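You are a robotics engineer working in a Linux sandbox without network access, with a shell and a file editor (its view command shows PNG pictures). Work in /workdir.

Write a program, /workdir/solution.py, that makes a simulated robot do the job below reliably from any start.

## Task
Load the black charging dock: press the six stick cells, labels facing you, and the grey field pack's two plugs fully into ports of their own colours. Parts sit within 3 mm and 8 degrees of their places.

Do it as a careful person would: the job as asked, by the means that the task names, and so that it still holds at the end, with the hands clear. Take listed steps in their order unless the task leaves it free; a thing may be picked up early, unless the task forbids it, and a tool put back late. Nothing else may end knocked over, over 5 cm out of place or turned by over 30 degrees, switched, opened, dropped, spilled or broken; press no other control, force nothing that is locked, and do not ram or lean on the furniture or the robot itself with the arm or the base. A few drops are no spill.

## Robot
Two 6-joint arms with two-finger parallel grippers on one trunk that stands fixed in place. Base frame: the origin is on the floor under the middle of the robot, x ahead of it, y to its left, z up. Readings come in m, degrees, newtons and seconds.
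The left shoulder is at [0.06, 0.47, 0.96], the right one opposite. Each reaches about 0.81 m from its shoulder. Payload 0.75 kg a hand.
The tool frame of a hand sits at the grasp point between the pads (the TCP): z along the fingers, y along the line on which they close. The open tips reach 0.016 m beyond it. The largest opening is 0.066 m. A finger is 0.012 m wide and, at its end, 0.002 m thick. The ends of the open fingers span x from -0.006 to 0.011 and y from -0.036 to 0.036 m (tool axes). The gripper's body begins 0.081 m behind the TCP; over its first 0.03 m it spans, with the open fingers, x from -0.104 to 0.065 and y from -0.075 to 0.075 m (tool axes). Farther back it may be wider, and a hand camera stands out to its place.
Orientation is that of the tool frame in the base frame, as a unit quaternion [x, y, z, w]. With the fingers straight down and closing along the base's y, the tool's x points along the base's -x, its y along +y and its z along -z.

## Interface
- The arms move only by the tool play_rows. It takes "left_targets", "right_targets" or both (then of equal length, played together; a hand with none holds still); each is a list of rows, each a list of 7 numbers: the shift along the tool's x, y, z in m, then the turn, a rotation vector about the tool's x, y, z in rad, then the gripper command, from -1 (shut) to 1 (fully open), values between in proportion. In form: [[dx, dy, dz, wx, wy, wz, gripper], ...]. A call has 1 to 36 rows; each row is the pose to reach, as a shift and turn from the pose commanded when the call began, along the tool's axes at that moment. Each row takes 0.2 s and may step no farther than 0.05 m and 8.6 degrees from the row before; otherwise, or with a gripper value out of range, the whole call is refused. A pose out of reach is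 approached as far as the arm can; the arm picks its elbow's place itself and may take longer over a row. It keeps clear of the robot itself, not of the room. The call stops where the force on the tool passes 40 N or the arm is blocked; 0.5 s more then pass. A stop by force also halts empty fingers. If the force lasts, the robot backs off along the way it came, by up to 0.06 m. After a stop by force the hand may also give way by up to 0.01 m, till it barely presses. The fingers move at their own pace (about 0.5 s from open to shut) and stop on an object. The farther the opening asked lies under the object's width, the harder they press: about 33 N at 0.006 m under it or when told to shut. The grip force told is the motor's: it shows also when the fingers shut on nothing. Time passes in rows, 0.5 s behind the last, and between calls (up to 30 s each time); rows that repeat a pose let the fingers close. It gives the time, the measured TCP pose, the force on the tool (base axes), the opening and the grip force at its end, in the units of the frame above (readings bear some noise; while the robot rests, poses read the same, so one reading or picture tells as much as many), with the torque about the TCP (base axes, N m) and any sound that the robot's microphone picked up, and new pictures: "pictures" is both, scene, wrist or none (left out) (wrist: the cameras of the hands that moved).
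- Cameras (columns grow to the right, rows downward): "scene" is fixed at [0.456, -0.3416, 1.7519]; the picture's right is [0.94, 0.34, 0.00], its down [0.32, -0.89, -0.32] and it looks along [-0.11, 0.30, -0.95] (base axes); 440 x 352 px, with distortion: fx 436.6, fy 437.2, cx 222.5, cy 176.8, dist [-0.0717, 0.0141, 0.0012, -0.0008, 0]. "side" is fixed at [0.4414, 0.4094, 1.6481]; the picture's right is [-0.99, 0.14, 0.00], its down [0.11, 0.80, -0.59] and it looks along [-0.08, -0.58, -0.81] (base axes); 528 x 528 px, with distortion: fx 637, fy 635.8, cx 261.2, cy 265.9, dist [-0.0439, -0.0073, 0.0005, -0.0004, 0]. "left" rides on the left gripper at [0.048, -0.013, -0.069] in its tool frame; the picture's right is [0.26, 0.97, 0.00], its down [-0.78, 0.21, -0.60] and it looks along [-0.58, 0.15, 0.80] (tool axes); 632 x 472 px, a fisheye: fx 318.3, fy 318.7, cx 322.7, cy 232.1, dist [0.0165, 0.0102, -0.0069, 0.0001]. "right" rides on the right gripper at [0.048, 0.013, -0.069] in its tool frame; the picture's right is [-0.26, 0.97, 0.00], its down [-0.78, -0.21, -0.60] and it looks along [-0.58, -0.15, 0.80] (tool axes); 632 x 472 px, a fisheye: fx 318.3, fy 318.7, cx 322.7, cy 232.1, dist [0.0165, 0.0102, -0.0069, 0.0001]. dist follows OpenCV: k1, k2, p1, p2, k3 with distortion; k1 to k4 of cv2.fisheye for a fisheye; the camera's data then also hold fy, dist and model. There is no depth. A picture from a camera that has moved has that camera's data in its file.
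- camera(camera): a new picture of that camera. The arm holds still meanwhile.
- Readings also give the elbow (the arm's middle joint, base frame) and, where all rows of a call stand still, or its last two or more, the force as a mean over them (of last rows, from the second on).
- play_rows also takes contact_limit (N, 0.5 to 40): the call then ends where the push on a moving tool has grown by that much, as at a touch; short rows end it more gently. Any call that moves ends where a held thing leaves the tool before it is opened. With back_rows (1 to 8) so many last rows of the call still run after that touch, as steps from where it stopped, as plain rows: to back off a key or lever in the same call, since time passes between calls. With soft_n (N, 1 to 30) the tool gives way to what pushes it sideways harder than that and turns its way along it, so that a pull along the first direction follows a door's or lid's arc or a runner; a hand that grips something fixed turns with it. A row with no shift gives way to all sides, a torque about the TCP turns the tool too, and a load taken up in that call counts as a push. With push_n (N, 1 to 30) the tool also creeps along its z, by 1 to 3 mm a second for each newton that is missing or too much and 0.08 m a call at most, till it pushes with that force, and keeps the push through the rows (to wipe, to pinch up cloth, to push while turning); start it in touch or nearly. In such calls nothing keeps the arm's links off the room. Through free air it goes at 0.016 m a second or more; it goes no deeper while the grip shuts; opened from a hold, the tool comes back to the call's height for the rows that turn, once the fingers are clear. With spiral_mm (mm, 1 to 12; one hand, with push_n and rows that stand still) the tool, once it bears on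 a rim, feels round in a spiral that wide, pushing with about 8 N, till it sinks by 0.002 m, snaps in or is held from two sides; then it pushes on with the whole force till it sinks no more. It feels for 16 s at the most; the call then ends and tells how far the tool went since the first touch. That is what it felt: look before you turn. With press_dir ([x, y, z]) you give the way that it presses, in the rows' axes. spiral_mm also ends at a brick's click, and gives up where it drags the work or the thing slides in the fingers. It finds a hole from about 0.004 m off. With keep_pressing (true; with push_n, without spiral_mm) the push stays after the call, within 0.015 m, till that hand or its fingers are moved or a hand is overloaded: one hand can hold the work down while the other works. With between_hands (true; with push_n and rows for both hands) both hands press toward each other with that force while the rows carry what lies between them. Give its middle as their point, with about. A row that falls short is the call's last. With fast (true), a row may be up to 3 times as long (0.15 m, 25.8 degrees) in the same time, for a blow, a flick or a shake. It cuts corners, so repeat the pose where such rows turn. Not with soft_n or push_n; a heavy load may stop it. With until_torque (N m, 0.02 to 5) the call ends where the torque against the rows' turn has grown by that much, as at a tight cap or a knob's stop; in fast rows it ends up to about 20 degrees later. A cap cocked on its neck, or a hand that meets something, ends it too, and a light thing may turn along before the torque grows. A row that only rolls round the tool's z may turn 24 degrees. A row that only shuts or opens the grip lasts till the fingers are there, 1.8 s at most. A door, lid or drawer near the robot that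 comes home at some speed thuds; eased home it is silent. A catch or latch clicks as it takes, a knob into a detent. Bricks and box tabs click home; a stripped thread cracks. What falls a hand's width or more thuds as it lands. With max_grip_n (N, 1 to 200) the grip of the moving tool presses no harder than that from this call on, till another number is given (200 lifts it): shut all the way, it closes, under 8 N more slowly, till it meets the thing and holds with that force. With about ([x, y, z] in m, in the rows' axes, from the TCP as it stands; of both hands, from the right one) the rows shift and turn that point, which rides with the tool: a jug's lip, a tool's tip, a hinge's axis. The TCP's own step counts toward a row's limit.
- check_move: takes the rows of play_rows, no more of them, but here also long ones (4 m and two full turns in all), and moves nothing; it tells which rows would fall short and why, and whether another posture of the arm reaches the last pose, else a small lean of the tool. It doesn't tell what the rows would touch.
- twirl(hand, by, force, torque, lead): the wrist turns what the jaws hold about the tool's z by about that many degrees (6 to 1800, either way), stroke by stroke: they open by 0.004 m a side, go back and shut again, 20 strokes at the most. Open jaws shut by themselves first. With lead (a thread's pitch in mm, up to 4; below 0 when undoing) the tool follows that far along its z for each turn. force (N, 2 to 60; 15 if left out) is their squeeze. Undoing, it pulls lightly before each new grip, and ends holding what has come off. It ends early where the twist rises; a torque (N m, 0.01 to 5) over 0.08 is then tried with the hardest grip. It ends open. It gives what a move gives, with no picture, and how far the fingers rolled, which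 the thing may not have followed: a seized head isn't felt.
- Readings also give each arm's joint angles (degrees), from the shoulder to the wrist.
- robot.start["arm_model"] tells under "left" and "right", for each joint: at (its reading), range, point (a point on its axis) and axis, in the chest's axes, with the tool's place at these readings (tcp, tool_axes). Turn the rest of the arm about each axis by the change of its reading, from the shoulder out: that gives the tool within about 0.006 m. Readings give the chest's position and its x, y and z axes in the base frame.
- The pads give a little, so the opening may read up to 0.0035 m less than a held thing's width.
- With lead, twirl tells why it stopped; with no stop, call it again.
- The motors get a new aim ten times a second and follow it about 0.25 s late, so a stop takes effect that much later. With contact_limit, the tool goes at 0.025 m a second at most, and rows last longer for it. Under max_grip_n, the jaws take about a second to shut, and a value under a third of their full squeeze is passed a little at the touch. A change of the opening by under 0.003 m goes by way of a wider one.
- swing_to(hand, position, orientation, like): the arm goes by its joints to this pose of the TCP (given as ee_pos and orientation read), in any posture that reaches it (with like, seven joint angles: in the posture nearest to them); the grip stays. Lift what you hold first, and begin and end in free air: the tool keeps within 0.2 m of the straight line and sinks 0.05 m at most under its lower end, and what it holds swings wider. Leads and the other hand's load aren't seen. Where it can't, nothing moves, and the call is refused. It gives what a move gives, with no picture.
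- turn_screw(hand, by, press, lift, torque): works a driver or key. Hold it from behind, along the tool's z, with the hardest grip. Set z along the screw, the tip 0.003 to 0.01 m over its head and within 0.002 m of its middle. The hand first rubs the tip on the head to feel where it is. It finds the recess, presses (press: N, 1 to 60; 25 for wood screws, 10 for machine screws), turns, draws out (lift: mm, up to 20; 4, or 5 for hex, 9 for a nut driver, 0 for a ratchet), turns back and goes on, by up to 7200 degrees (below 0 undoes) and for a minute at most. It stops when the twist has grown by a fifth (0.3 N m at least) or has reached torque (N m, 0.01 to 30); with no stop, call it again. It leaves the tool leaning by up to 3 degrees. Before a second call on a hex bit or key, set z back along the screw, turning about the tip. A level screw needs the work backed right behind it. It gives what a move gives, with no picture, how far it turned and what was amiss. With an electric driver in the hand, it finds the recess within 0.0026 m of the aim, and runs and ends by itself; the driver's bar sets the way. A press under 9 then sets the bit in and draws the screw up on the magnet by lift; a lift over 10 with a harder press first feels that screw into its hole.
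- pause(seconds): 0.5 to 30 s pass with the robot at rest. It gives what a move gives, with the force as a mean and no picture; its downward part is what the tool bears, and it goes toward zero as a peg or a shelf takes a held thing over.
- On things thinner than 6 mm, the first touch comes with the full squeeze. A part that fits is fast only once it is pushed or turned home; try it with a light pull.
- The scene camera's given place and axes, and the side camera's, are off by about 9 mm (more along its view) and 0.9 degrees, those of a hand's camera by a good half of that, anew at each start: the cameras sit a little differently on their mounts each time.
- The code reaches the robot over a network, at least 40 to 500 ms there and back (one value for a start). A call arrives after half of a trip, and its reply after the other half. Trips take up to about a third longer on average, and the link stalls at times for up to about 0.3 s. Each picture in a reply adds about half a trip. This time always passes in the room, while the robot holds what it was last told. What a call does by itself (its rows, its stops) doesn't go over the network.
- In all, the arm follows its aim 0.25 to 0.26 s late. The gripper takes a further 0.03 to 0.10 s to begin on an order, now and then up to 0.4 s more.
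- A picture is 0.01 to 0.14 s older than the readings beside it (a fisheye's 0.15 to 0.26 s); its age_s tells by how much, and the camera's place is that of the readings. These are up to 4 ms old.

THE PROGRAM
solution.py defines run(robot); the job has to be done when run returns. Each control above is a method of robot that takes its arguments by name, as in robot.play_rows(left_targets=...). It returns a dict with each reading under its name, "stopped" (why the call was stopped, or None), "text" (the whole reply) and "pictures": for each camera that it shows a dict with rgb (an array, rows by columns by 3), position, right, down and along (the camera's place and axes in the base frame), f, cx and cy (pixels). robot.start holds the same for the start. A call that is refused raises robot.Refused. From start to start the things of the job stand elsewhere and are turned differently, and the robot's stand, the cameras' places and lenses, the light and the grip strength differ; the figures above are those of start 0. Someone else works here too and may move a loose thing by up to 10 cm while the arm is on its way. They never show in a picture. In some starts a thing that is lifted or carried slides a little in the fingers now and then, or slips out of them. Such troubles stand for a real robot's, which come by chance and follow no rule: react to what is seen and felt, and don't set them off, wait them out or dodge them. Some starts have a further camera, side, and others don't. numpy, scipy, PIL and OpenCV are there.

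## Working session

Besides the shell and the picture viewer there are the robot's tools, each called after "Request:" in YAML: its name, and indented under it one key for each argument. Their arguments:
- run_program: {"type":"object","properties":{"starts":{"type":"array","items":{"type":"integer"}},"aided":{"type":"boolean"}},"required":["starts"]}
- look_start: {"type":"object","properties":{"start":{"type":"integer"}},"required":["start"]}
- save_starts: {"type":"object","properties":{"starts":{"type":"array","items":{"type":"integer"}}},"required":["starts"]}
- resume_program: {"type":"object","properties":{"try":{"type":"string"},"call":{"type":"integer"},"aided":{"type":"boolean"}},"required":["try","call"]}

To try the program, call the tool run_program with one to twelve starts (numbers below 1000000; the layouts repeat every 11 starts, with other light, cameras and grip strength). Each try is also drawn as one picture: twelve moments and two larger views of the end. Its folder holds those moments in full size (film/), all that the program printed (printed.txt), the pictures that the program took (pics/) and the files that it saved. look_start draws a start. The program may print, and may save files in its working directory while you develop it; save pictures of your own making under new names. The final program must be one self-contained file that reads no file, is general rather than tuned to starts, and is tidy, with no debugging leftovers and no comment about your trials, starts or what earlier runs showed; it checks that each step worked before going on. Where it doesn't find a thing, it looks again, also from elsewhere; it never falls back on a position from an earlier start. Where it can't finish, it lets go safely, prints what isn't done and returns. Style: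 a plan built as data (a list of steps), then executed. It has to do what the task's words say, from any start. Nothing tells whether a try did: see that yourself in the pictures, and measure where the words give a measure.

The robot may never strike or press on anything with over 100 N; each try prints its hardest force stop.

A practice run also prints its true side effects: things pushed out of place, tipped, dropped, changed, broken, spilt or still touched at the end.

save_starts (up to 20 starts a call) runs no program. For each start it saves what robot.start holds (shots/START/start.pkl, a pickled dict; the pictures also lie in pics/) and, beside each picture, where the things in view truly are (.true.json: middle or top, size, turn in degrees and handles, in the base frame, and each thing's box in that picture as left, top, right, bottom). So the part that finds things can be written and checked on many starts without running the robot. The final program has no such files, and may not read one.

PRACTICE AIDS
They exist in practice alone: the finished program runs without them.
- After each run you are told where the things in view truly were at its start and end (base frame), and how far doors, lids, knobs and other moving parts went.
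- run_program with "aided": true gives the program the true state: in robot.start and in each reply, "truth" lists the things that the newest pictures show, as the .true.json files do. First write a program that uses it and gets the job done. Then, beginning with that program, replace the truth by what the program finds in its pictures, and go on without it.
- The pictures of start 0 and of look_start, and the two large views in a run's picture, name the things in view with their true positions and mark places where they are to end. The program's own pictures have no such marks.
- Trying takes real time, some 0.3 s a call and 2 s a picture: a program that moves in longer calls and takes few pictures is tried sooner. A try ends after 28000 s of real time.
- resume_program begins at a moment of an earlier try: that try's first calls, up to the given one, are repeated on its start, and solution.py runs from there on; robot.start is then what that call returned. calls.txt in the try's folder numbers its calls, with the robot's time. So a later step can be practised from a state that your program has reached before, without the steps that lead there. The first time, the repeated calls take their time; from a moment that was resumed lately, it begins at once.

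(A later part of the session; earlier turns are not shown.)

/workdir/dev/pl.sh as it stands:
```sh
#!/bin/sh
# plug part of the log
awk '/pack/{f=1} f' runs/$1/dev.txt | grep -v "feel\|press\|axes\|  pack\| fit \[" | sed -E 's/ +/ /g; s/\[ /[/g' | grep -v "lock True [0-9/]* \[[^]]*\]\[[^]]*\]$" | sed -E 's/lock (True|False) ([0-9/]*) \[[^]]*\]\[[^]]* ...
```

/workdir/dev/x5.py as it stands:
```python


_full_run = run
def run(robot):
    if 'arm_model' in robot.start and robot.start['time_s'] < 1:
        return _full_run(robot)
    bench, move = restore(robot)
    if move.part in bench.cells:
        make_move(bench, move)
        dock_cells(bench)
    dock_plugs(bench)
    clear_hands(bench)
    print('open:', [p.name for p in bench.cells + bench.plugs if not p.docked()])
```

Request:
run_program:
  starts: [46,47,49,52,53,54]
  aided: true

```text
start 46: the program ran to its end; ended at 1226 s after 474 calls; force stops 0; side effects: none; picture: runs/017_start46/film.png
truly, at the start (base frame, m): stick cell middle [0.335, 0.006, 0.906], turned 90.0 degrees; stick cell middle [0.335, 0.07, 0.906], turned -90.0 degrees; stick cell middle [0.335, -0.026, 0.906], turned -90.0 degrees; stick cell middle [0.335, -0.09, 0.906], turned -90.0 degrees; stick cell middle [0.335, 0.038, 0.906], turned 0.0 degrees; stick cell middle [0.335, -0.058, 0.906], turned 0.0 degrees; field pack plug middle [0.216, 0.1, 0.862], turned 79.0 degrees; balance plug middle [0.377, 0.163, 0.879], turned -135.0 degrees; field pack lead middle [0.32, 0.135, 0.889]; spinner middle [0.41, -0.295, 0.998], turned -90.0 degrees; cracked airscrew middle [0.41, -0.295, 0.971], turned -65.0 degrees; balance lead middle [0.36, 0.172, 0.889]; field pack middle [0.466, 0.217, 0.882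], turned -150.0 degrees; nut driver middle [0.555, 0.02, 0.877], turned 180.0 degrees; new airscrew middle [0.4, -0.43, 0.89], turned 0.0 degrees; speed controller board middle [0.59, -0.11, 0.882], turned -90.0 degrees
truly, at the end (base frame, m): stick cell middle [0.471, -0.052, 0.92], turned -90.0 degrees; stick cell middle [0.471, -0.004, 0.92], turned -90.0 degrees; stick cell middle [0.471, -0.076, 0.921], turned -90.0 degrees; stick cell middle [0.471, -0.028, 0.92], turned -89.0 degrees; stick cell middle [0.471, 0.044, 0.92], turned -90.0 degrees; stick cell middle [0.471, 0.02, 0.92], turned -90.0 degrees; field pack plug middle [0.472, 0.074, 0.908], turned -90.0 degrees; balance plug middle [0.472, 0.104, 0.897], turned 88.0 degrees; spinner middle [0.41, -0.295, 0.998], turned -90.0 degrees; cracked airscrew middle [0.41, -0.295, 0.971], turned -65.0 degrees; new airscrew middle [0.4, -0.43, 0.89], turned 0.0 degrees; scrap tray middle [0.405, -0.527, 0.88], turned -90.0 degrees; field pack middle [0.471, 0.211, 0.882], turned -144.0 degrees; flight battery middle [0.558, 0.479, 0.883], turned -91.0 degrees; white battery minus lead middle [0.559, 0.383, 0.872]; balance lead middle [0.448, 0.143, 0.917]
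truly, parts that move: pitch stick turns from 0 (shut) to 27 (open) degrees: -0 at the start, -0 to -0 on the way, -0 at the end
All cells and plugs are docked.
calls 474 views 99 cpu 208 MB 458

start 47: the program ran to its end; ended at 2318 s after 736 calls; force stops 0; side effects: none; picture: runs/017_start47/film.png
truly, at the start (base frame, m): stick cell middle [0.435, -0.144, 0.906], turned 90.0 degrees; stick cell middle [0.435, -0.08, 0.906], turned -90.0 degrees; stick cell middle [0.435, -0.176, 0.906], turned -90.0 degrees; stick cell middle [0.435, -0.24, 0.906], turned -90.0 degrees; stick cell middle [0.435, -0.112, 0.906], turned 0.0 degrees; stick cell middle [0.435, -0.208, 0.906], turned 0.0 degrees; field pack plug middle [0.474, 0.014, 0.882], turned -12.0 degrees; balance plug middle [0.476, 0.048, 0.879], turned -175.0 degrees; balance lead middle [0.458, 0.078, 0.891]; field pack lead middle [0.486, 0.032, 0.897]; spinner middle [0.51, -0.445, 0.998], turned -90.0 degrees; cracked airscrew middle [0.51, -0.445, 0.971], turned -65.0 degrees; field pack middle [0.565, 0.08, 0.882], turned -177.0 degrees; nut driver middle [0.655, -0.13, 0.877], turned 180.0 degrees; speed controller board middle [0.69, -0.26, 0.882], turned -90.0 degrees; new airscrew middle [0.5, -0.58, 0.89], turned 0.0 degrees
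truly, at the end (base frame, m): stick cell middle [0.572, -0.106, 0.92], turned -90.0 degrees; stick cell middle [0.572, -0.129, 0.92], turned -89.0 degrees; stick cell middle [0.571, -0.225, 0.92], turned -90.0 degrees; stick cell middle [0.571, -0.202, 0.92], turned -90.0 degrees; stick cell middle [0.572, -0.178, 0.92], turned -89.0 degrees; stick cell middle [0.571, -0.154, 0.92], turned -89.0 degrees; field pack plug middle [0.571, -0.076, 0.908], turned -90.0 degrees; balance plug middle [0.571, -0.045, 0.898], turned -88.0 degrees; spinner middle [0.51, -0.445, 0.998], turned -90.0 degrees; cracked airscrew middle [0.51, -0.445, 0.971], turned -65.0 degrees; rear left propeller middle [0.41, 0.675, 0.901], turned -90.0 degrees; new airscrew middle [0.5, -0.58, 0.89], turned 0.0 degrees; rear left motor middle [0.398, 0.67, 0.889], turned to -0.0 degrees (shut 0.0, open 360.0); plywood strip middle [0.552, 0.567, 0.877], turned -117.0 degrees; tape measure middle [0.604, 0.504, 0.881], turned -114.0 degrees; scrap tray middle [0.505, -0.677, 0.88], turned -90.0 degrees
truly, parts that move: rear left motor turns from 0 (shut) to 360 (open) degrees: -0 at the start, -0 to -0 on the way, -0 at the end; pitch stick turns from 0 (shut) to 27 (open) degrees: -0 at the start, -0 to -0 on the way, -0 at the end; roll gimbal turns from 0 (shut) to 25 (open) degrees: 0 at the start, 0 to 0 on the way, 0 at the end; tape measure hook slides from 0 (shut) to 50 (open) mm: -0 at the start, -0 to -0 on the way, -0 at the end
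All cells and plugs are docked.
calls 736 views 152 cpu 309 MB 540

start 49: the program ran to its end; ended at 1847 s after 718 calls; force stops 0; side effects: none; picture: runs/017_start49/film.png
truly, at the start (base frame, m): stick cell middle [0.335, -0.144, 0.906], turned 90.0 degrees; stick cell middle [0.335, -0.08, 0.906], turned -90.0 degrees; stick cell middle [0.335, -0.176, 0.906], turned -90.0 degrees; stick cell middle [0.335, -0.24, 0.906], turned -90.0 degrees; stick cell middle [0.335, -0.112, 0.906], turned 0.0 degrees; stick cell middle [0.335, -0.208, 0.906], turned 0.0 degrees; field pack plug middle [0.241, -0.051, 0.865], turned 141.0 degrees; balance plug middle [0.364, 0.06, 0.879], turned 96.0 degrees; spinner middle [0.41, -0.445, 0.998], turned -90.0 degrees; cracked airscrew middle [0.41, -0.445, 0.971], turned -65.0 degrees; tape measure middle [0.505, 0.504, 0.881], turned -114.0 degrees; plywood strip middle [0.453, 0.566, 0.877], turned -117.0 degrees; tape measure hook middle [0.517, 0.484, 0.881], slid to -0.0 (shut 0.0, open 0.05); new airscrew middle [0.4, -0.58, 0.89], turned 0.0 degrees; brass wool ball middle [0.57, -0.44, 0.888], turned -90.0 degrees; masking tape roll middle [0.556, 0.572, 0.884], turned -90.0 degrees
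truly, at the end (base frame, m): stick cell middle [0.471, -0.202, 0.92], turned -88.0 degrees; stick cell middle [0.471, -0.226, 0.921], turned -91.0 degrees; stick cell middle [0.471, -0.154, 0.92], turned -90.0 degrees; stick cell middle [0.472, -0.107, 0.92], turned -89.0 degrees; stick cell middle [0.472, -0.178, 0.921], turned -89.0 degrees; stick cell middle [0.471, -0.13, 0.92], turned -90.0 degrees; field pack plug middle [0.471, -0.076, 0.908], turned -90.0 degrees; balance plug middle [0.471, -0.047, 0.897], turned 91.0 degrees; spinner middle [0.41, -0.445, 0.998], turned -90.0 degrees; cracked airscrew middle [0.41, -0.445, 0.971], turned -65.0 degrees; new airscrew middle [0.4, -0.58, 0.89], turned 0.0 degrees; plywood strip middle [0.453, 0.566, 0.877], turned -117.0 degrees; tape measure middle [0.505, 0.504, 0.881], turned -114.0 degrees; tape measure hook middle [0.517, 0.484, 0.881], slid to -0.0 (shut 0.0, open 0.05); scrap tray middle [0.405, -0.677, 0.88], turned -90.0 degrees; brass wool ball middle [0.57, -0.44, 0.888], turned -90.0 degrees
truly, parts that move: tape measure hook slides from 0 (shut) to 50 (open) mm: -0 at the start, -0 to -0 on the way, -0 at the end; rear left motor turns from 0 (shut) to 360 (open) degrees: -0 at the start, -0 to -0 on the way, -0 at the end; pitch stick turns from 0 (shut) to 27 (open) degrees: -0 at the start, -0 to -0 on the way, -0 at the end; roll gimbal turns from 0 (shut) to 25 (open) degrees: 0 at the start, 0 to 0 on the way, 0 at the end; soldering station switch turns from -12 (shut) to 12 (open) degrees: -12 at the start, -12 to -12 on the way, -12 at the end
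Setback: the blue cell does not sit in the blue port 1.
All cells and plugs are docked.
calls 718 views 147 cpu 355 MB 558

start 52: the program ran to its end; ended at 1571 s after 552 calls; force stops 0; side effects: none; picture: runs/017_start52/film.png
truly, at the start (base frame, m): stick cell middle [0.335, -0.144, 0.906], turned 90.0 degrees; stick cell middle [0.335, -0.08, 0.906], turned -90.0 degrees; stick cell middle [0.335, -0.176, 0.906], turned -90.0 degrees; stick cell middle [0.335, -0.24, 0.906], turned -90.0 degrees; stick cell middle [0.335, -0.112, 0.906], turned 0.0 degrees; stick cell middle [0.335, -0.208, 0.906], turned 0.0 degrees; field pack plug middle [0.402, -0.021, 0.882], turned -173.0 degrees; balance plug middle [0.269, -0.032, 0.88], turned -121.0 degrees; balance lead middle [0.301, 0.011, 0.888]; spinner middle [0.41, -0.445, 0.998], turned -90.0 degrees; field pack lead middle [0.389, -0.023, 0.896]; cracked airscrew middle [0.41, -0.445, 0.971], turned -65.0 degrees; field pack middle [0.449, 0.038, 0.882], turned -166.0 degrees; speed controller board middle [0.59, -0.26, 0.882], turned -90.0 degrees; nut driver middle [0.555, -0.13, 0.877], turned 180.0 degrees; brass wool ball middle [0.57, -0.44, 0.888], turned -90.0 degrees
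truly, at the end (base frame, m): stick cell middle [0.471, -0.202, 0.92], turned -91.0 degrees; stick cell middle [0.471, -0.226, 0.921], turned -91.0 degrees; stick cell middle [0.471, -0.154, 0.92], turned -90.0 degrees; stick cell middle [0.471, -0.106, 0.92], turned -89.0 degrees; stick cell middle [0.471, -0.177, 0.92], turned -91.0 degrees; stick cell middle [0.471, -0.13, 0.92], turned -90.0 degrees; field pack plug middle [0.472, -0.076, 0.908], turned -88.0 degrees; balance plug middle [0.471, -0.045, 0.898], turned -90.0 degrees; spinner middle [0.41, -0.445, 0.998], turned -90.0 degrees; cracked airscrew middle [0.41, -0.445, 0.971], turned -65.0 degrees; new airscrew middle [0.4, -0.58, 0.89], turned 0.0 degrees; rear left propeller middle [0.31, 0.675, 0.901], turned -90.0 degrees; plywood strip middle [0.452, 0.567, 0.877], turned -117.0 degrees; rear left motor middle [0.298, 0.67, 0.889], turned to -0.0 degrees (shut 0.0, open 360.0); tape measure middle [0.504, 0.504, 0.881], turned -114.0 degrees; tape measure hook middle [0.517, 0.484, 0.881], slid to -0.0 (shut 0.0, open 0.05)
truly, parts that move: rear left motor turns from 0 (shut) to 360 (open) degrees: -0 at the start, -0 to -0 on the way, -0 at the end; pitch stick turns from 0 (shut) to 27 (open) degrees: -0 at the start, -0 to -0 on the way, -0 at the end; roll gimbal turns from 0 (shut) to 25 (open) degrees: 0 at the start, 0 to 0 on the way, 0 at the end; tape measure hook slides from 0 (shut) to 50 (open) mm: -0 at the start, -0 to -0 on the way, -0 at the end
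All cells and plugs are docked.
calls 552 views 118 cpu 241 MB 489

start 53: the program ran to its end; ended at 1803 s after 681 calls; force stops 0; side effects: none; picture: runs/017_start53/film.png
truly, at the start (base frame, m): stick cell middle [0.385, -0.094, 0.906], turned 90.0 degrees; stick cell middle [0.385, -0.03, 0.906], turned -90.0 degrees; stick cell middle [0.385, -0.126, 0.906], turned -90.0 degrees; stick cell middle [0.385, -0.19, 0.906], turned -90.0 degrees; stick cell middle [0.385, -0.062, 0.906], turned 0.0 degrees; stick cell middle [0.385, -0.158, 0.906], turned 0.0 degrees; field pack plug middle [0.425, 0.064, 0.882], turned -150.0 degrees; balance plug middle [0.474, 0.004, 0.879], turned 71.0 degrees; field pack lead middle [0.437, 0.066, 0.896]; balance lead middle [0.435, 0.057, 0.885]; spinner middle [0.46, -0.395, 0.998], turned -90.0 degrees; cracked airscrew middle [0.46, -0.395, 0.971], turned -65.0 degrees; field pack middle [0.515, 0.108, 0.882], turned 169.0 degrees; nut driver middle [0.605, -0.08, 0.877], turned 180.0 degrees; white battery plug middle [0.607, 0.21, 0.872], turned 179.0 degrees; blue battery plus lead middle [0.653, 0.087, 0.872]
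truly, at the end (base frame, m): stick cell middle [0.521, -0.057, 0.92], turned -89.0 degrees; stick cell middle [0.521, -0.08, 0.92], turned -88.0 degrees; stick cell middle [0.521, -0.176, 0.92], turned -90.0 degrees; stick cell middle [0.521, -0.152, 0.92], turned -89.0 degrees; stick cell middle [0.521, -0.128, 0.92], turned -89.0 degrees; stick cell middle [0.521, -0.105, 0.92], turned -89.0 degrees; field pack plug middle [0.521, -0.026, 0.908], turned -88.0 degrees; balance plug middle [0.521, 0.004, 0.897], turned 90.0 degrees; spinner middle [0.46, -0.395, 0.998], turned -90.0 degrees; cracked airscrew middle [0.46, -0.395, 0.971], turned -65.0 degrees; new airscrew middle [0.45, -0.53, 0.89], turned 0.0 degrees; scrap tray middle [0.455, -0.627, 0.88], turned -90.0 degrees; rear left propeller middle [0.36, 0.725, 0.901], turned -90.0 degrees; rear left motor middle [0.348, 0.72, 0.889], turned to -0.0 degrees (shut 0.0, open 360.0); plywood strip middle [0.502, 0.617, 0.877], turned -117.0 degrees; flight battery middle [0.608, 0.379, 0.883], turned -91.0 degrees
truly, parts that move: rear left motor turns from 0 (shut) to 360 (open) degrees: -0 at the start, -0 to -0 on the way, -0 at the end; pitch stick turns from 0 (shut) to 27 (open) degrees: -0 at the start, -0 to -0 on the way, -0 at the end
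Setback: the fingers missed the white plug.
Setback: the white plug lies badly in the hand.
All cells and plugs are docked.
calls 681 views 147 cpu 320 MB 506

start 54: the program ran to its end; ended at 1896 s after 582 calls; force stops 0; side effects: none; picture: runs/017_start54/film.png
truly, at the start (base frame, m): stick cell middle [0.435, -0.094, 0.906], turned 90.0 degrees; stick cell middle [0.435, -0.03, 0.906], turned -90.0 degrees; stick cell middle [0.435, -0.126, 0.906], turned -90.0 degrees; stick cell middle [0.435, -0.19, 0.906], turned -90.0 degrees; stick cell middle [0.435, -0.062, 0.906], turned 0.0 degrees; stick cell middle [0.435, -0.158, 0.906], turned 0.0 degrees; field pack plug middle [0.474, 0.064, 0.883], turned 26.0 degrees; balance plug middle [0.474, 0.098, 0.879], turned -1.0 degrees; spinner middle [0.51, -0.395, 0.998], turned -90.0 degrees; field pack lead middle [0.467, 0.064, 0.896]; balance lead middle [0.448, 0.104, 0.888]; cracked airscrew middle [0.51, -0.395, 0.971], turned -65.0 degrees; field pack middle [0.564, 0.13, 0.882], turned -160.0 degrees; new airscrew middle [0.5, -0.53, 0.89], turned 0.0 degrees; nut driver middle [0.655, -0.08, 0.877], turned 180.0 degrees; brass wool ball middle [0.67, -0.39, 0.888], turned -90.0 degrees
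truly, at the end (base frame, m): stick cell middle [0.571, -0.056, 0.92], turned -88.0 degrees; stick cell middle [0.571, -0.08, 0.92], turned -88.0 degrees; stick cell middle [0.571, -0.176, 0.92], turned -90.0 degrees; stick cell middle [0.571, -0.153, 0.92], turned -89.0 degrees; stick cell middle [0.572, -0.128, 0.92], turned -89.0 degrees; stick cell middle [0.571, -0.105, 0.92], turned -89.0 degrees; field pack plug middle [0.571, -0.026, 0.908], turned -90.0 degrees; balance plug middle [0.57, 0.004, 0.898], turned 89.0 degrees; spinner middle [0.51, -0.395, 0.998], turned -90.0 degrees; cracked airscrew middle [0.51, -0.395, 0.971], turned -65.0 degrees; new airscrew middle [0.5, -0.53, 0.89], turned 0.0 degrees; scrap tray middle [0.505, -0.627, 0.88], turned -90.0 degrees; plywood strip middle [0.553, 0.616, 0.877], turned -117.0 degrees
truly, parts that move: rear left motor turns from 0 (shut) to 360 (open) degrees: -0 at the start, -0 to -0 on the way, -0 at the end; pitch stick turns from 0 (shut) to 27 (open) degrees: -0 at the start, -0 to -0 on the way, -0 at the end
All cells and plugs are docked.
calls 582 views 135 cpu 302 MB 565
```

```bash
cd /workdir && cp -r src old/src_017 && for s in 46 47 49 52 53 54; do echo "#### $s"; dev/pl.sh 017_start$s | grep -v "confirm 0.[6-9]\|True load\|^plan\|snap\|grasp error\|False$" | sed -E 's/\(array//; s/ plug//; s/ +\]/]/g'; done
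```

```text
#### 46
 seek yellow 0.84 [-266.33 171.38 -15.06]
 study yellow 0.8 0.1 ([-265.98, 171.59, -13.85]), 55, 153)
 seek white 0.73 [-94.7 245.1 2.43]
 study white 0.69 0.0 ([-94.92, 245.47, 2.75]), 38, -40)
== yellow the yellow port call 325 left side 270 tilt 45 10.0 6 hazard 0.0 t 816.7
 width 6.8999999999999995
 [v69 c337] left False load [37]/[46] [-0.7 -0.7 0.72][0.44 -0.27 0.16] at [-265.02 169.97 14.04]
 seated yellow the yellow port 0.6 [-0.14 -0.02 0.4] 2.5
 study white 0.74 0.01 ([-94.63, 243.79, 2.81]), 56, -41)
== white pull call 388 left side 0 tilt 65 8.0 16 hazard 0.03 t 963.6
 width 0.0
 study white 0.64 0.0 ([-129.02, 312.45, -0.31]), 27, -51)
== white the white port call 420 left side 90 tilt 40 10.0 24 hazard 0.5 t 1076.6
 width 7.1000000000000005
 [v89 c433] left False load [28]/[51] [0.22 0.04 -0.46][0.52 -0.27 0.49] at [-128.91 310.97 33.05]
 seated white the white port 0.59 [0.05 0.03 -0.1] 3.4
 seated yellow the yellow port 0.74 [-0.09 0.14 0.06] 2.9
 seated white the white port 0.65 [0.09 -0.13 0.4] 1.9
All cells ands are docked.
calls 474 views 99 cpu 208 MB 458
#### 47
 seek yellow 0.86 [-96.72 240.46 -0.01]
 study yellow 0.76 0.1 ([-96.61, 240.35, -0.42]), 0, 77)
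 seek white 0.72 [-93.96 273.84 -0.74]
 study white 0.71 0.0 ([-95. , 274.49, -0.89]), 2, -85)
== yellow the wide spare slot call 310 right side 0 tilt 30 10.0 10 hazard 0.0 t 821.2
 width 14.6
 [v69 c325] right False load [36]/[43] [-0.18 -0.09 -0.36][0.12 0.17 -0.35] at [-97.37 239.75 21.4]
 study yellow 0.89 0.12 ([-136.02, 181.44, 20.43]), 21, 2)
 study white 0.71 0.0 ([-98.75, 275.02, -0.13]), 6, -99)
== yellow the yellow port call 370 right side 0 tilt 55 10.0 10 hazard 0.0 t 1043.1
 width 14.5
 seated yellow the yellow port 0.82 [0.11 0.47 0.22] 0.4
 study white 0.55 0.01 ([-110.6 , 320.25, 2.74]), 79, 78)
 study white 0.6 0.0 ([-112.74, 319.21, 6.24]), 88, 73)
 study white 0.57 0.01 ([-112.71, 319.24, 6.36]), 89, -107)
== white pull call 450 left side 0 tilt 117 8.0 16 hazard 0.07 t 1346.1
 width 0.0
 study white 0.73 0.01 ([-151.36, 325.72, 1.05]), 65, 144)
== white the narrow spare slot call 491 left side 180 tilt 55 10.0 10 hazard 0.06 t 1524.9
 confirm 0.43 [0.04 -0.11 -0.01 2.08 0.51 -0.31]
 confirm wide 0.45 [0.04 -0.15 -0.02 3.14 0.57 -0.19]
 confirm 0.42 [-0.01 -0.09 -0.02 1.32 -0.3 -0.08]
 confirm wide 0.42 [-0.02 -0.1 -0.02 1.55 -0.34 -0.09]
 width 14.0
 study white 0.35 0.01 ([-97.14, 258.28, 23.94]), 141, 105)
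 study white 0.34 0.03 ([-91.72, 262.22, 17.46]), 126, -50)
 study white 0.29 0.0 ([-95.59, 259.6 , 22.97]), 142, -58)
 seek white 0.59 [-134.25 268.99 1.75]
 study white 0.63 0.01 ([-136.27, 266.74, 6.16]), 90, -35)
== white the narrow spare slot call 583 left side 90 tilt 50 10.0 10 hazard 0.35 t 1933.5
 confirm 0.51 [0.01 0.03 0.06 -0.67 -0.03 -0.07]
 confirm 0.44 [-0.03 -0.01 0.09 -0.44 -0.4 -0.63]
 confirm wide 0.45 [-0.04 -0.03 0.09 -0.7 2.96 -1.39]
 width 7.2
 study white 0.64 0.0 ([-135.42, 215.2 , 19.94]), 19, 178)
== white the white port call 691 right side 180 tilt 50 10.0 10 hazard 0.32 t 2198.0
 confirm 0.58 [0.02 -0.01 -0.08 0.36 0.15 -0.53]
 width 14.6
 [v142 c703] right False load [40]/[56] [0.45 0.22 -0.17][0.19 -0.24 -0.63] at [-136.19 214.31 32.28]
 seated white the white port 0.62 [-0.12 0.05 0.92] 4.1
 seated yellow the yellow port 0.78 [-0.01 0.25 -0.16] 1.5
 seated white the white port 0.72 [0.07 0.07 0.52] 2.9
All cells ands are docked.
calls 736 views 152 cpu 309 MB 540
#### 49
 seek yellow 0.78 [-228.21 177.01 -18.65]
 study yellow 0.72 0.1 ([-228.33, 177.32, -18.01]), 12, -130)
 seek white 0.81 [-111.89 287.11 0.59]
 study white 0.77 0.0 ([-111.54, 287.22, 0.4]), 24, 9)
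== yellow the wide spare slot call 411 left side 0 tilt 30 10.0 10 hazard 0.01 t 973.6
 width 14.8
 study yellow 0.74 0.14 ([-135.85, 182.31, 19.51]), 18, 1)
 study white 0.74 0.0 ([-111.91, 287.39, -0.51]), 13, -173)
== yellow the yellow port call 467 right side 0 tilt 50 10.0 10 hazard 0.64 t 1113.0
 width 14.5
 seated yellow the yellow port 0.75 [-0.03 0.15 0.22] 0.5
 study white 0.8 0.01 ([-111.23, 284.98, 2.61]), 49, 11)
== white pull call 530 left side 0 tilt 78 8.0 16 hazard 0.01 t 1305.9
 width 0.1
 study white -0.03 0.0 ([-185.68, 365.62, 19.01]), 63, -22)
 seek white 0.71 [-134.63 335.99 4.07]
 study white 0.71 0.0 ([-135.11, 336.16, 3.39]), 73, 171)
== white the narrow spare slot call 585 right side 180 tilt 62 15.0 10 hazard 0.82 t 1246.5
 width 13.799999999999999
 [v125 c600] right False load [19]/[51] [0.13 -0.16 0.06][-0.4 -0.04 -0.1] at [-134.99 334.97 25.02]
 study white 0.73 0.0 ([-136.03, 215.69, 19.14]), 7, -175)
== white the white port call 663 left side 90 tilt 50 10.0 24 hazard 0.05 t 1692.3
 confirm 0.59 [0.01 0.02 0.05 -0.46 -0.33 0.13]
 width 7.1000000000000005
 seated white the white port 0.68 [0.14 0.07 0.3] 2.2
 seated yellow the yellow port 0.55 [0.08 0.04 0.3] 0.7
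 seated white the white port 0.65 [0.31 0.41 -0.28] 1.7
All cells ands are docked.
calls 718 views 147 cpu 355 MB 558
#### 52
 seek yellow 0.83 [-67.17 197.39 0.03]
 study yellow 0.78 0.13 ([-68.08, 197.72, 1.06]), 32, -83)
 seek white 0.61 [-200.39 195.62 -0.55]
 study white 0.73 0.0 ([-200.58, 195.8 , -0.16]), 14, -31)
== yellow the wide spare slot call 293 right side 180 tilt 40 10.0 24 hazard 0.0 t 745.9
 width 14.6
 study yellow 0.73 0.1 ([-135.85, 181.06, 19.86]), 18, -178)
 study white 0.66 0.0 ([-200.31, 195.09, -0.11]), 15, 149)
== white the white port call 353 right side 180 tilt 50 10.0 10 hazard 1.36 t 952.0
 confirm 0.55 [0.02 -0.02 -0.04 0.09 0.34 -0.]
 width 13.799999999999999
 seated white the white port 0.84 [0.02 0.19 1.29] 5.2
 study yellow 0.09 0.0 ([-135. , 184.55, 22.72]), 13, 3)
 seek yellow 0.77 [-49.19 147.84 -0.29]
 study yellow 0.79 0.15 ([-50.11, 148.46, 0.02]), 9, -144)
== yellow the wide spare slot call 436 right side 180 tilt 10 10.0 10 hazard 0.02 t 1241.8
 width 14.9
 study yellow 0.78 0.12 ([-136.18, 181.72, 17.05]), 1, -6)
== yellow the yellow port call 489 right side 0 tilt 50 10.0 10 hazard 0.0 t 1420.7
 width 14.8
 seated yellow the yellow port 0.79 [0.03 0.32 0.56] 0.7
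 seated yellow the yellow port 0.73 [-0.08 0.2 0.01] 2.5
 seated white the white port 0.71 [0.11 0.18 0.93] 4.7
All cells ands are docked.
calls 552 views 118 cpu 241 MB 489
#### 53
 seek yellow 0.87 [-95.41 241.06 -0.75]
 study yellow 0.77 0.12 ([-96.25, 240.42, -0.29]), 0, -59)
 seek white 0.58 [-47.37 180.78 -0.22]
 study white 0.73 0.0 ([-46.91, 180.35, -0.25]), 1, -18)
== yellow the wide spare slot call 316 left side 0 tilt 30 10.0 10 hazard 0.83 t 780.9
 width 14.6
 study yellow 0.88 0.13 ([-136.81, 182.2 , 18.9]), 16, 0)
 study white 0.72 0.0 ([-46.97, 180.31, -0.39]), 0, 162)
== yellow the yellow port call 367 right side 0 tilt 55 10.0 10 hazard 0.0 t 748.3
 width 14.8
 seated yellow the yellow port 0.71 [0.14 0.25 0.43] 1.0
 study white 0.75 0.01 ([-46.74, 172.34, 3.88]), 62, -164)
== white pull call 481 left side 0 tilt 90 8.0 16 hazard 0.0 t 1133.2
 width 0.0
 study white 0.17 0.0 ([-142.61, 270.79, 10.07]), 53, -134)
 seek white 0.75 [-147.14 271.31 12.81]
 study white 0.72 0.0 ([-147.53, 271.39, 12.34]), 111, -97)
== white the table call 537 left side 0 tilt 90 15.0 10 hazard 1.09 t 1345.5
 confirm 0.54 [-0.07 0.05 -0. -1.3 -1.84 0.7]
 width 0.9
Setback: the fingers missed the white.
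 study white 0.76 0.0 ([-139.38, 262.05, 6.03]), 96, 50)
== white pull call 565 left side 0 tilt 106 8.0 16 hazard 0.01 t 1439.3
 width 0.2
 study white 0.78 0.0 ([-150.87, 296.12, 1.3]), 71, -170)
== white the white port call 597 left side 0 tilt 55 10.0 10 hazard 0.42 t 1546.9
 confirm 0.58 [-0.01 -0. -0.03 -0.21 0.1 -0.19]
 width 14.200000000000001
Setback: the white lies badly in the hand.
 study white 0.75 0.0 ([-149.12, 315.84, 3.45]), 75, -75)
== white the white port call 633 right side 0 tilt 45 15.0 10 hazard 1.28 t 1087.1
 confirm 0.58 [0.02 0.01 -0.02 0.25 0.11 -0.24]
 width 14.1
 [v137 c647] right False load [22]/[57] [0.15 -0.98 0.09][0.46 -0.1 0.28] at [-149.14 315.79 22.73]
 seated white the white port 0.54 [-0.02 0.41 -0.55] 0.8
 seated yellow the yellow port 0.75 [0.06 0.23 0.01] 1.6
 seated white the white port 0.61 [-0. 0.12 0.03] 1.7
All cells ands are docked.
calls 681 views 147 cpu 320 MB 506
#### 54
 seek yellow 0.81 [-96.74 240.91 0.12]
 study yellow 0.77 0.14 ([-96.98, 240.73, -0.11]), 1, 116)
 seek white 0.58 [-96.56 274.13 -0.35]
 study white 0.72 0.0 ([-97.21, 274.45, -0.68]), 2, -90)
== white pull call 309 left side 0 tilt 52 8.0 16 hazard 0.02 t 894.5
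 width 0.0
 study yellow 0.63 0.07 ([-83.52, 243.58, 1.81]), 23, 140)
 study white 0.31 0.01 ([-123.11, 330.07, 6.59]), 40, 162)
 study white 0.34 0.0 ([-117.08, 330.31, 6.2]), 54, -99)
 study white 0.35 0.0 ([-123.88, 329.07, 0.78]), 38, 65)
 seek white 0.69 [-130.09 329.93 2.76]
 study white 0.7 0.0 ([-130.51, 330.33, 1.31]), 78, -27)
== yellow the wide spare slot call 381 left side 0 tilt 15 10.0 10 hazard 0.0 t 1248.5
 width 14.7
 study yellow 0.83 0.1 ([-136.07, 181.79, 17.19]), 0, -6)
 study white 0.74 0.0 ([-130.65, 330.48, 1.41]), 78, -26)
== yellow the yellow port call 439 right side 0 tilt 55 10.0 10 hazard 0.0 t 1406.6
 width 14.6
 seated yellow the yellow port 0.77 [-0.02 0.33 0.01] 2.0
 study white 0.67 0.0 ([-120.88, 311.23, 1.72]), 78, -29)
== white the table call 494 left side 0 tilt 90 15.0 10 hazard 0.0 t 1613.4
 width 14.0
 study white 0.77 0.0 ([-177.74, 309.83, 4.8]), 91, 44)
== white the white port call 530 left side 0 tilt 55 15.0 10 hazard 0.0 t 1737.3
 width 13.899999999999999
 seated white the white port 0.75 [0.05 -0.34 0.33] 3.4
 seated yellow the yellow port 0.7 [0.11 0.24 -0.01] 0.9
 seated white the white port 0.73 [0.23 -0.12 0.23] 4.1
All cells ands are docked.
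calls 582 views 135 cpu 302 MB 565
```

View /workdir/runs/017_start53/film.png

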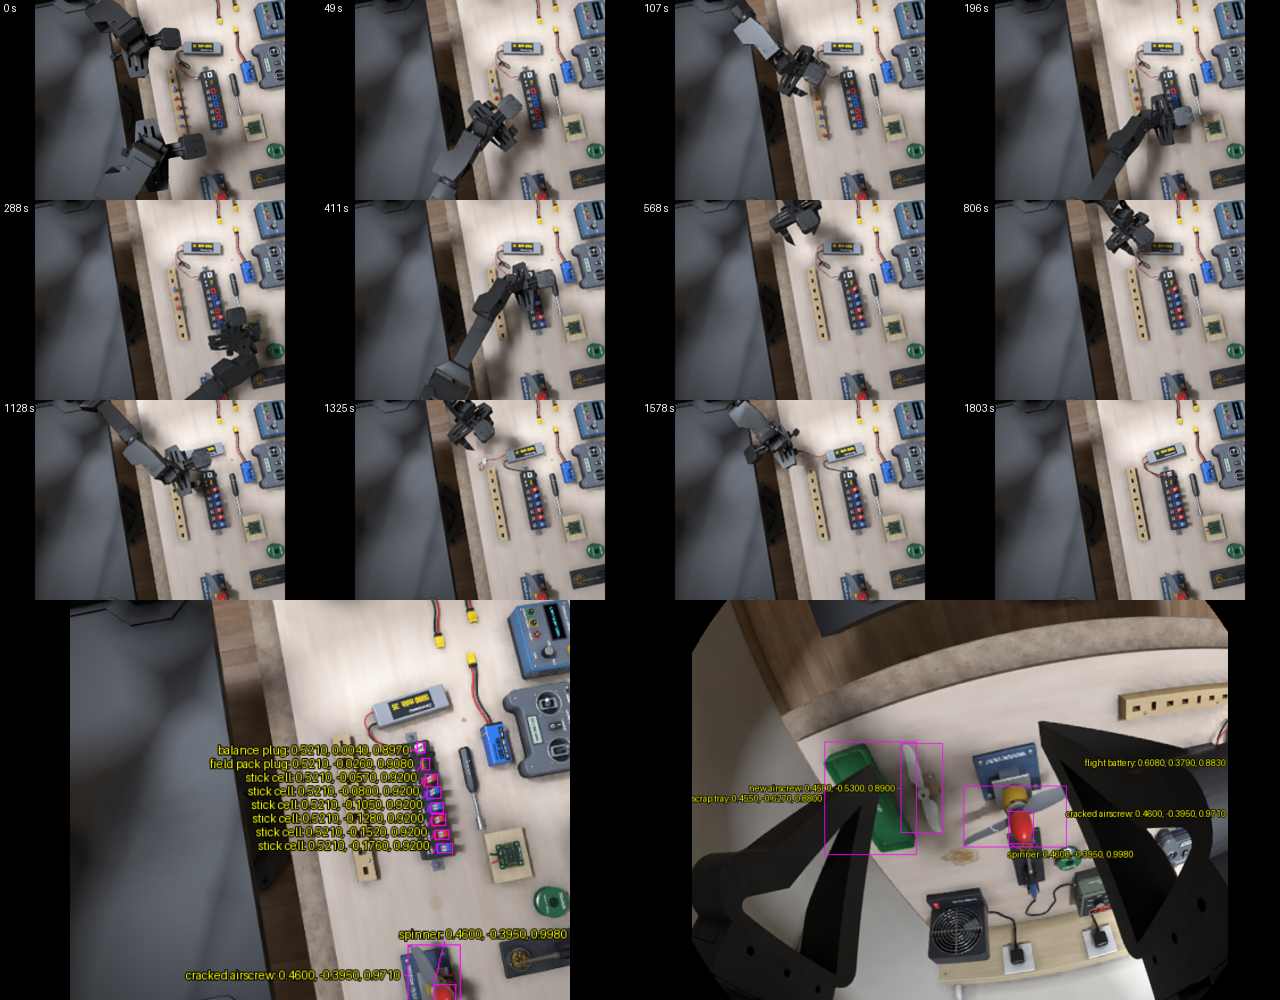

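```bash
cd /workdir; wc src/*.py dev/hooks.py dev/x5.py; cat mk.sh
```

```text
   132    497   4074 src/s0_geometry.py
   309   2206  16087 src/s1_vision.py
   166   1330   9436 src/s2_shapes.py
   246   1427  12072 src/s3_arm.py
   251   1595  13895 src/s4_bench.py
   141    795   6883 src/s5_survey.py
   213   1586  12283 src/s6_loose.py
   226   1876  14140 src/s7_planner.py
   320   1868  14932 src/s8_steps.py
    78    290   2474 src/s9_plan.py
   101    576   5532 dev/hooks.py
    13     39    381 dev/x5.py
  2196  14085 112189 total
#!/bin/sh
# mk.sh [experiment file] : development build
cd /workdir; cat src/s*.py $1 dev/hooks.py > solution.py; python3 -c "import solution"
```

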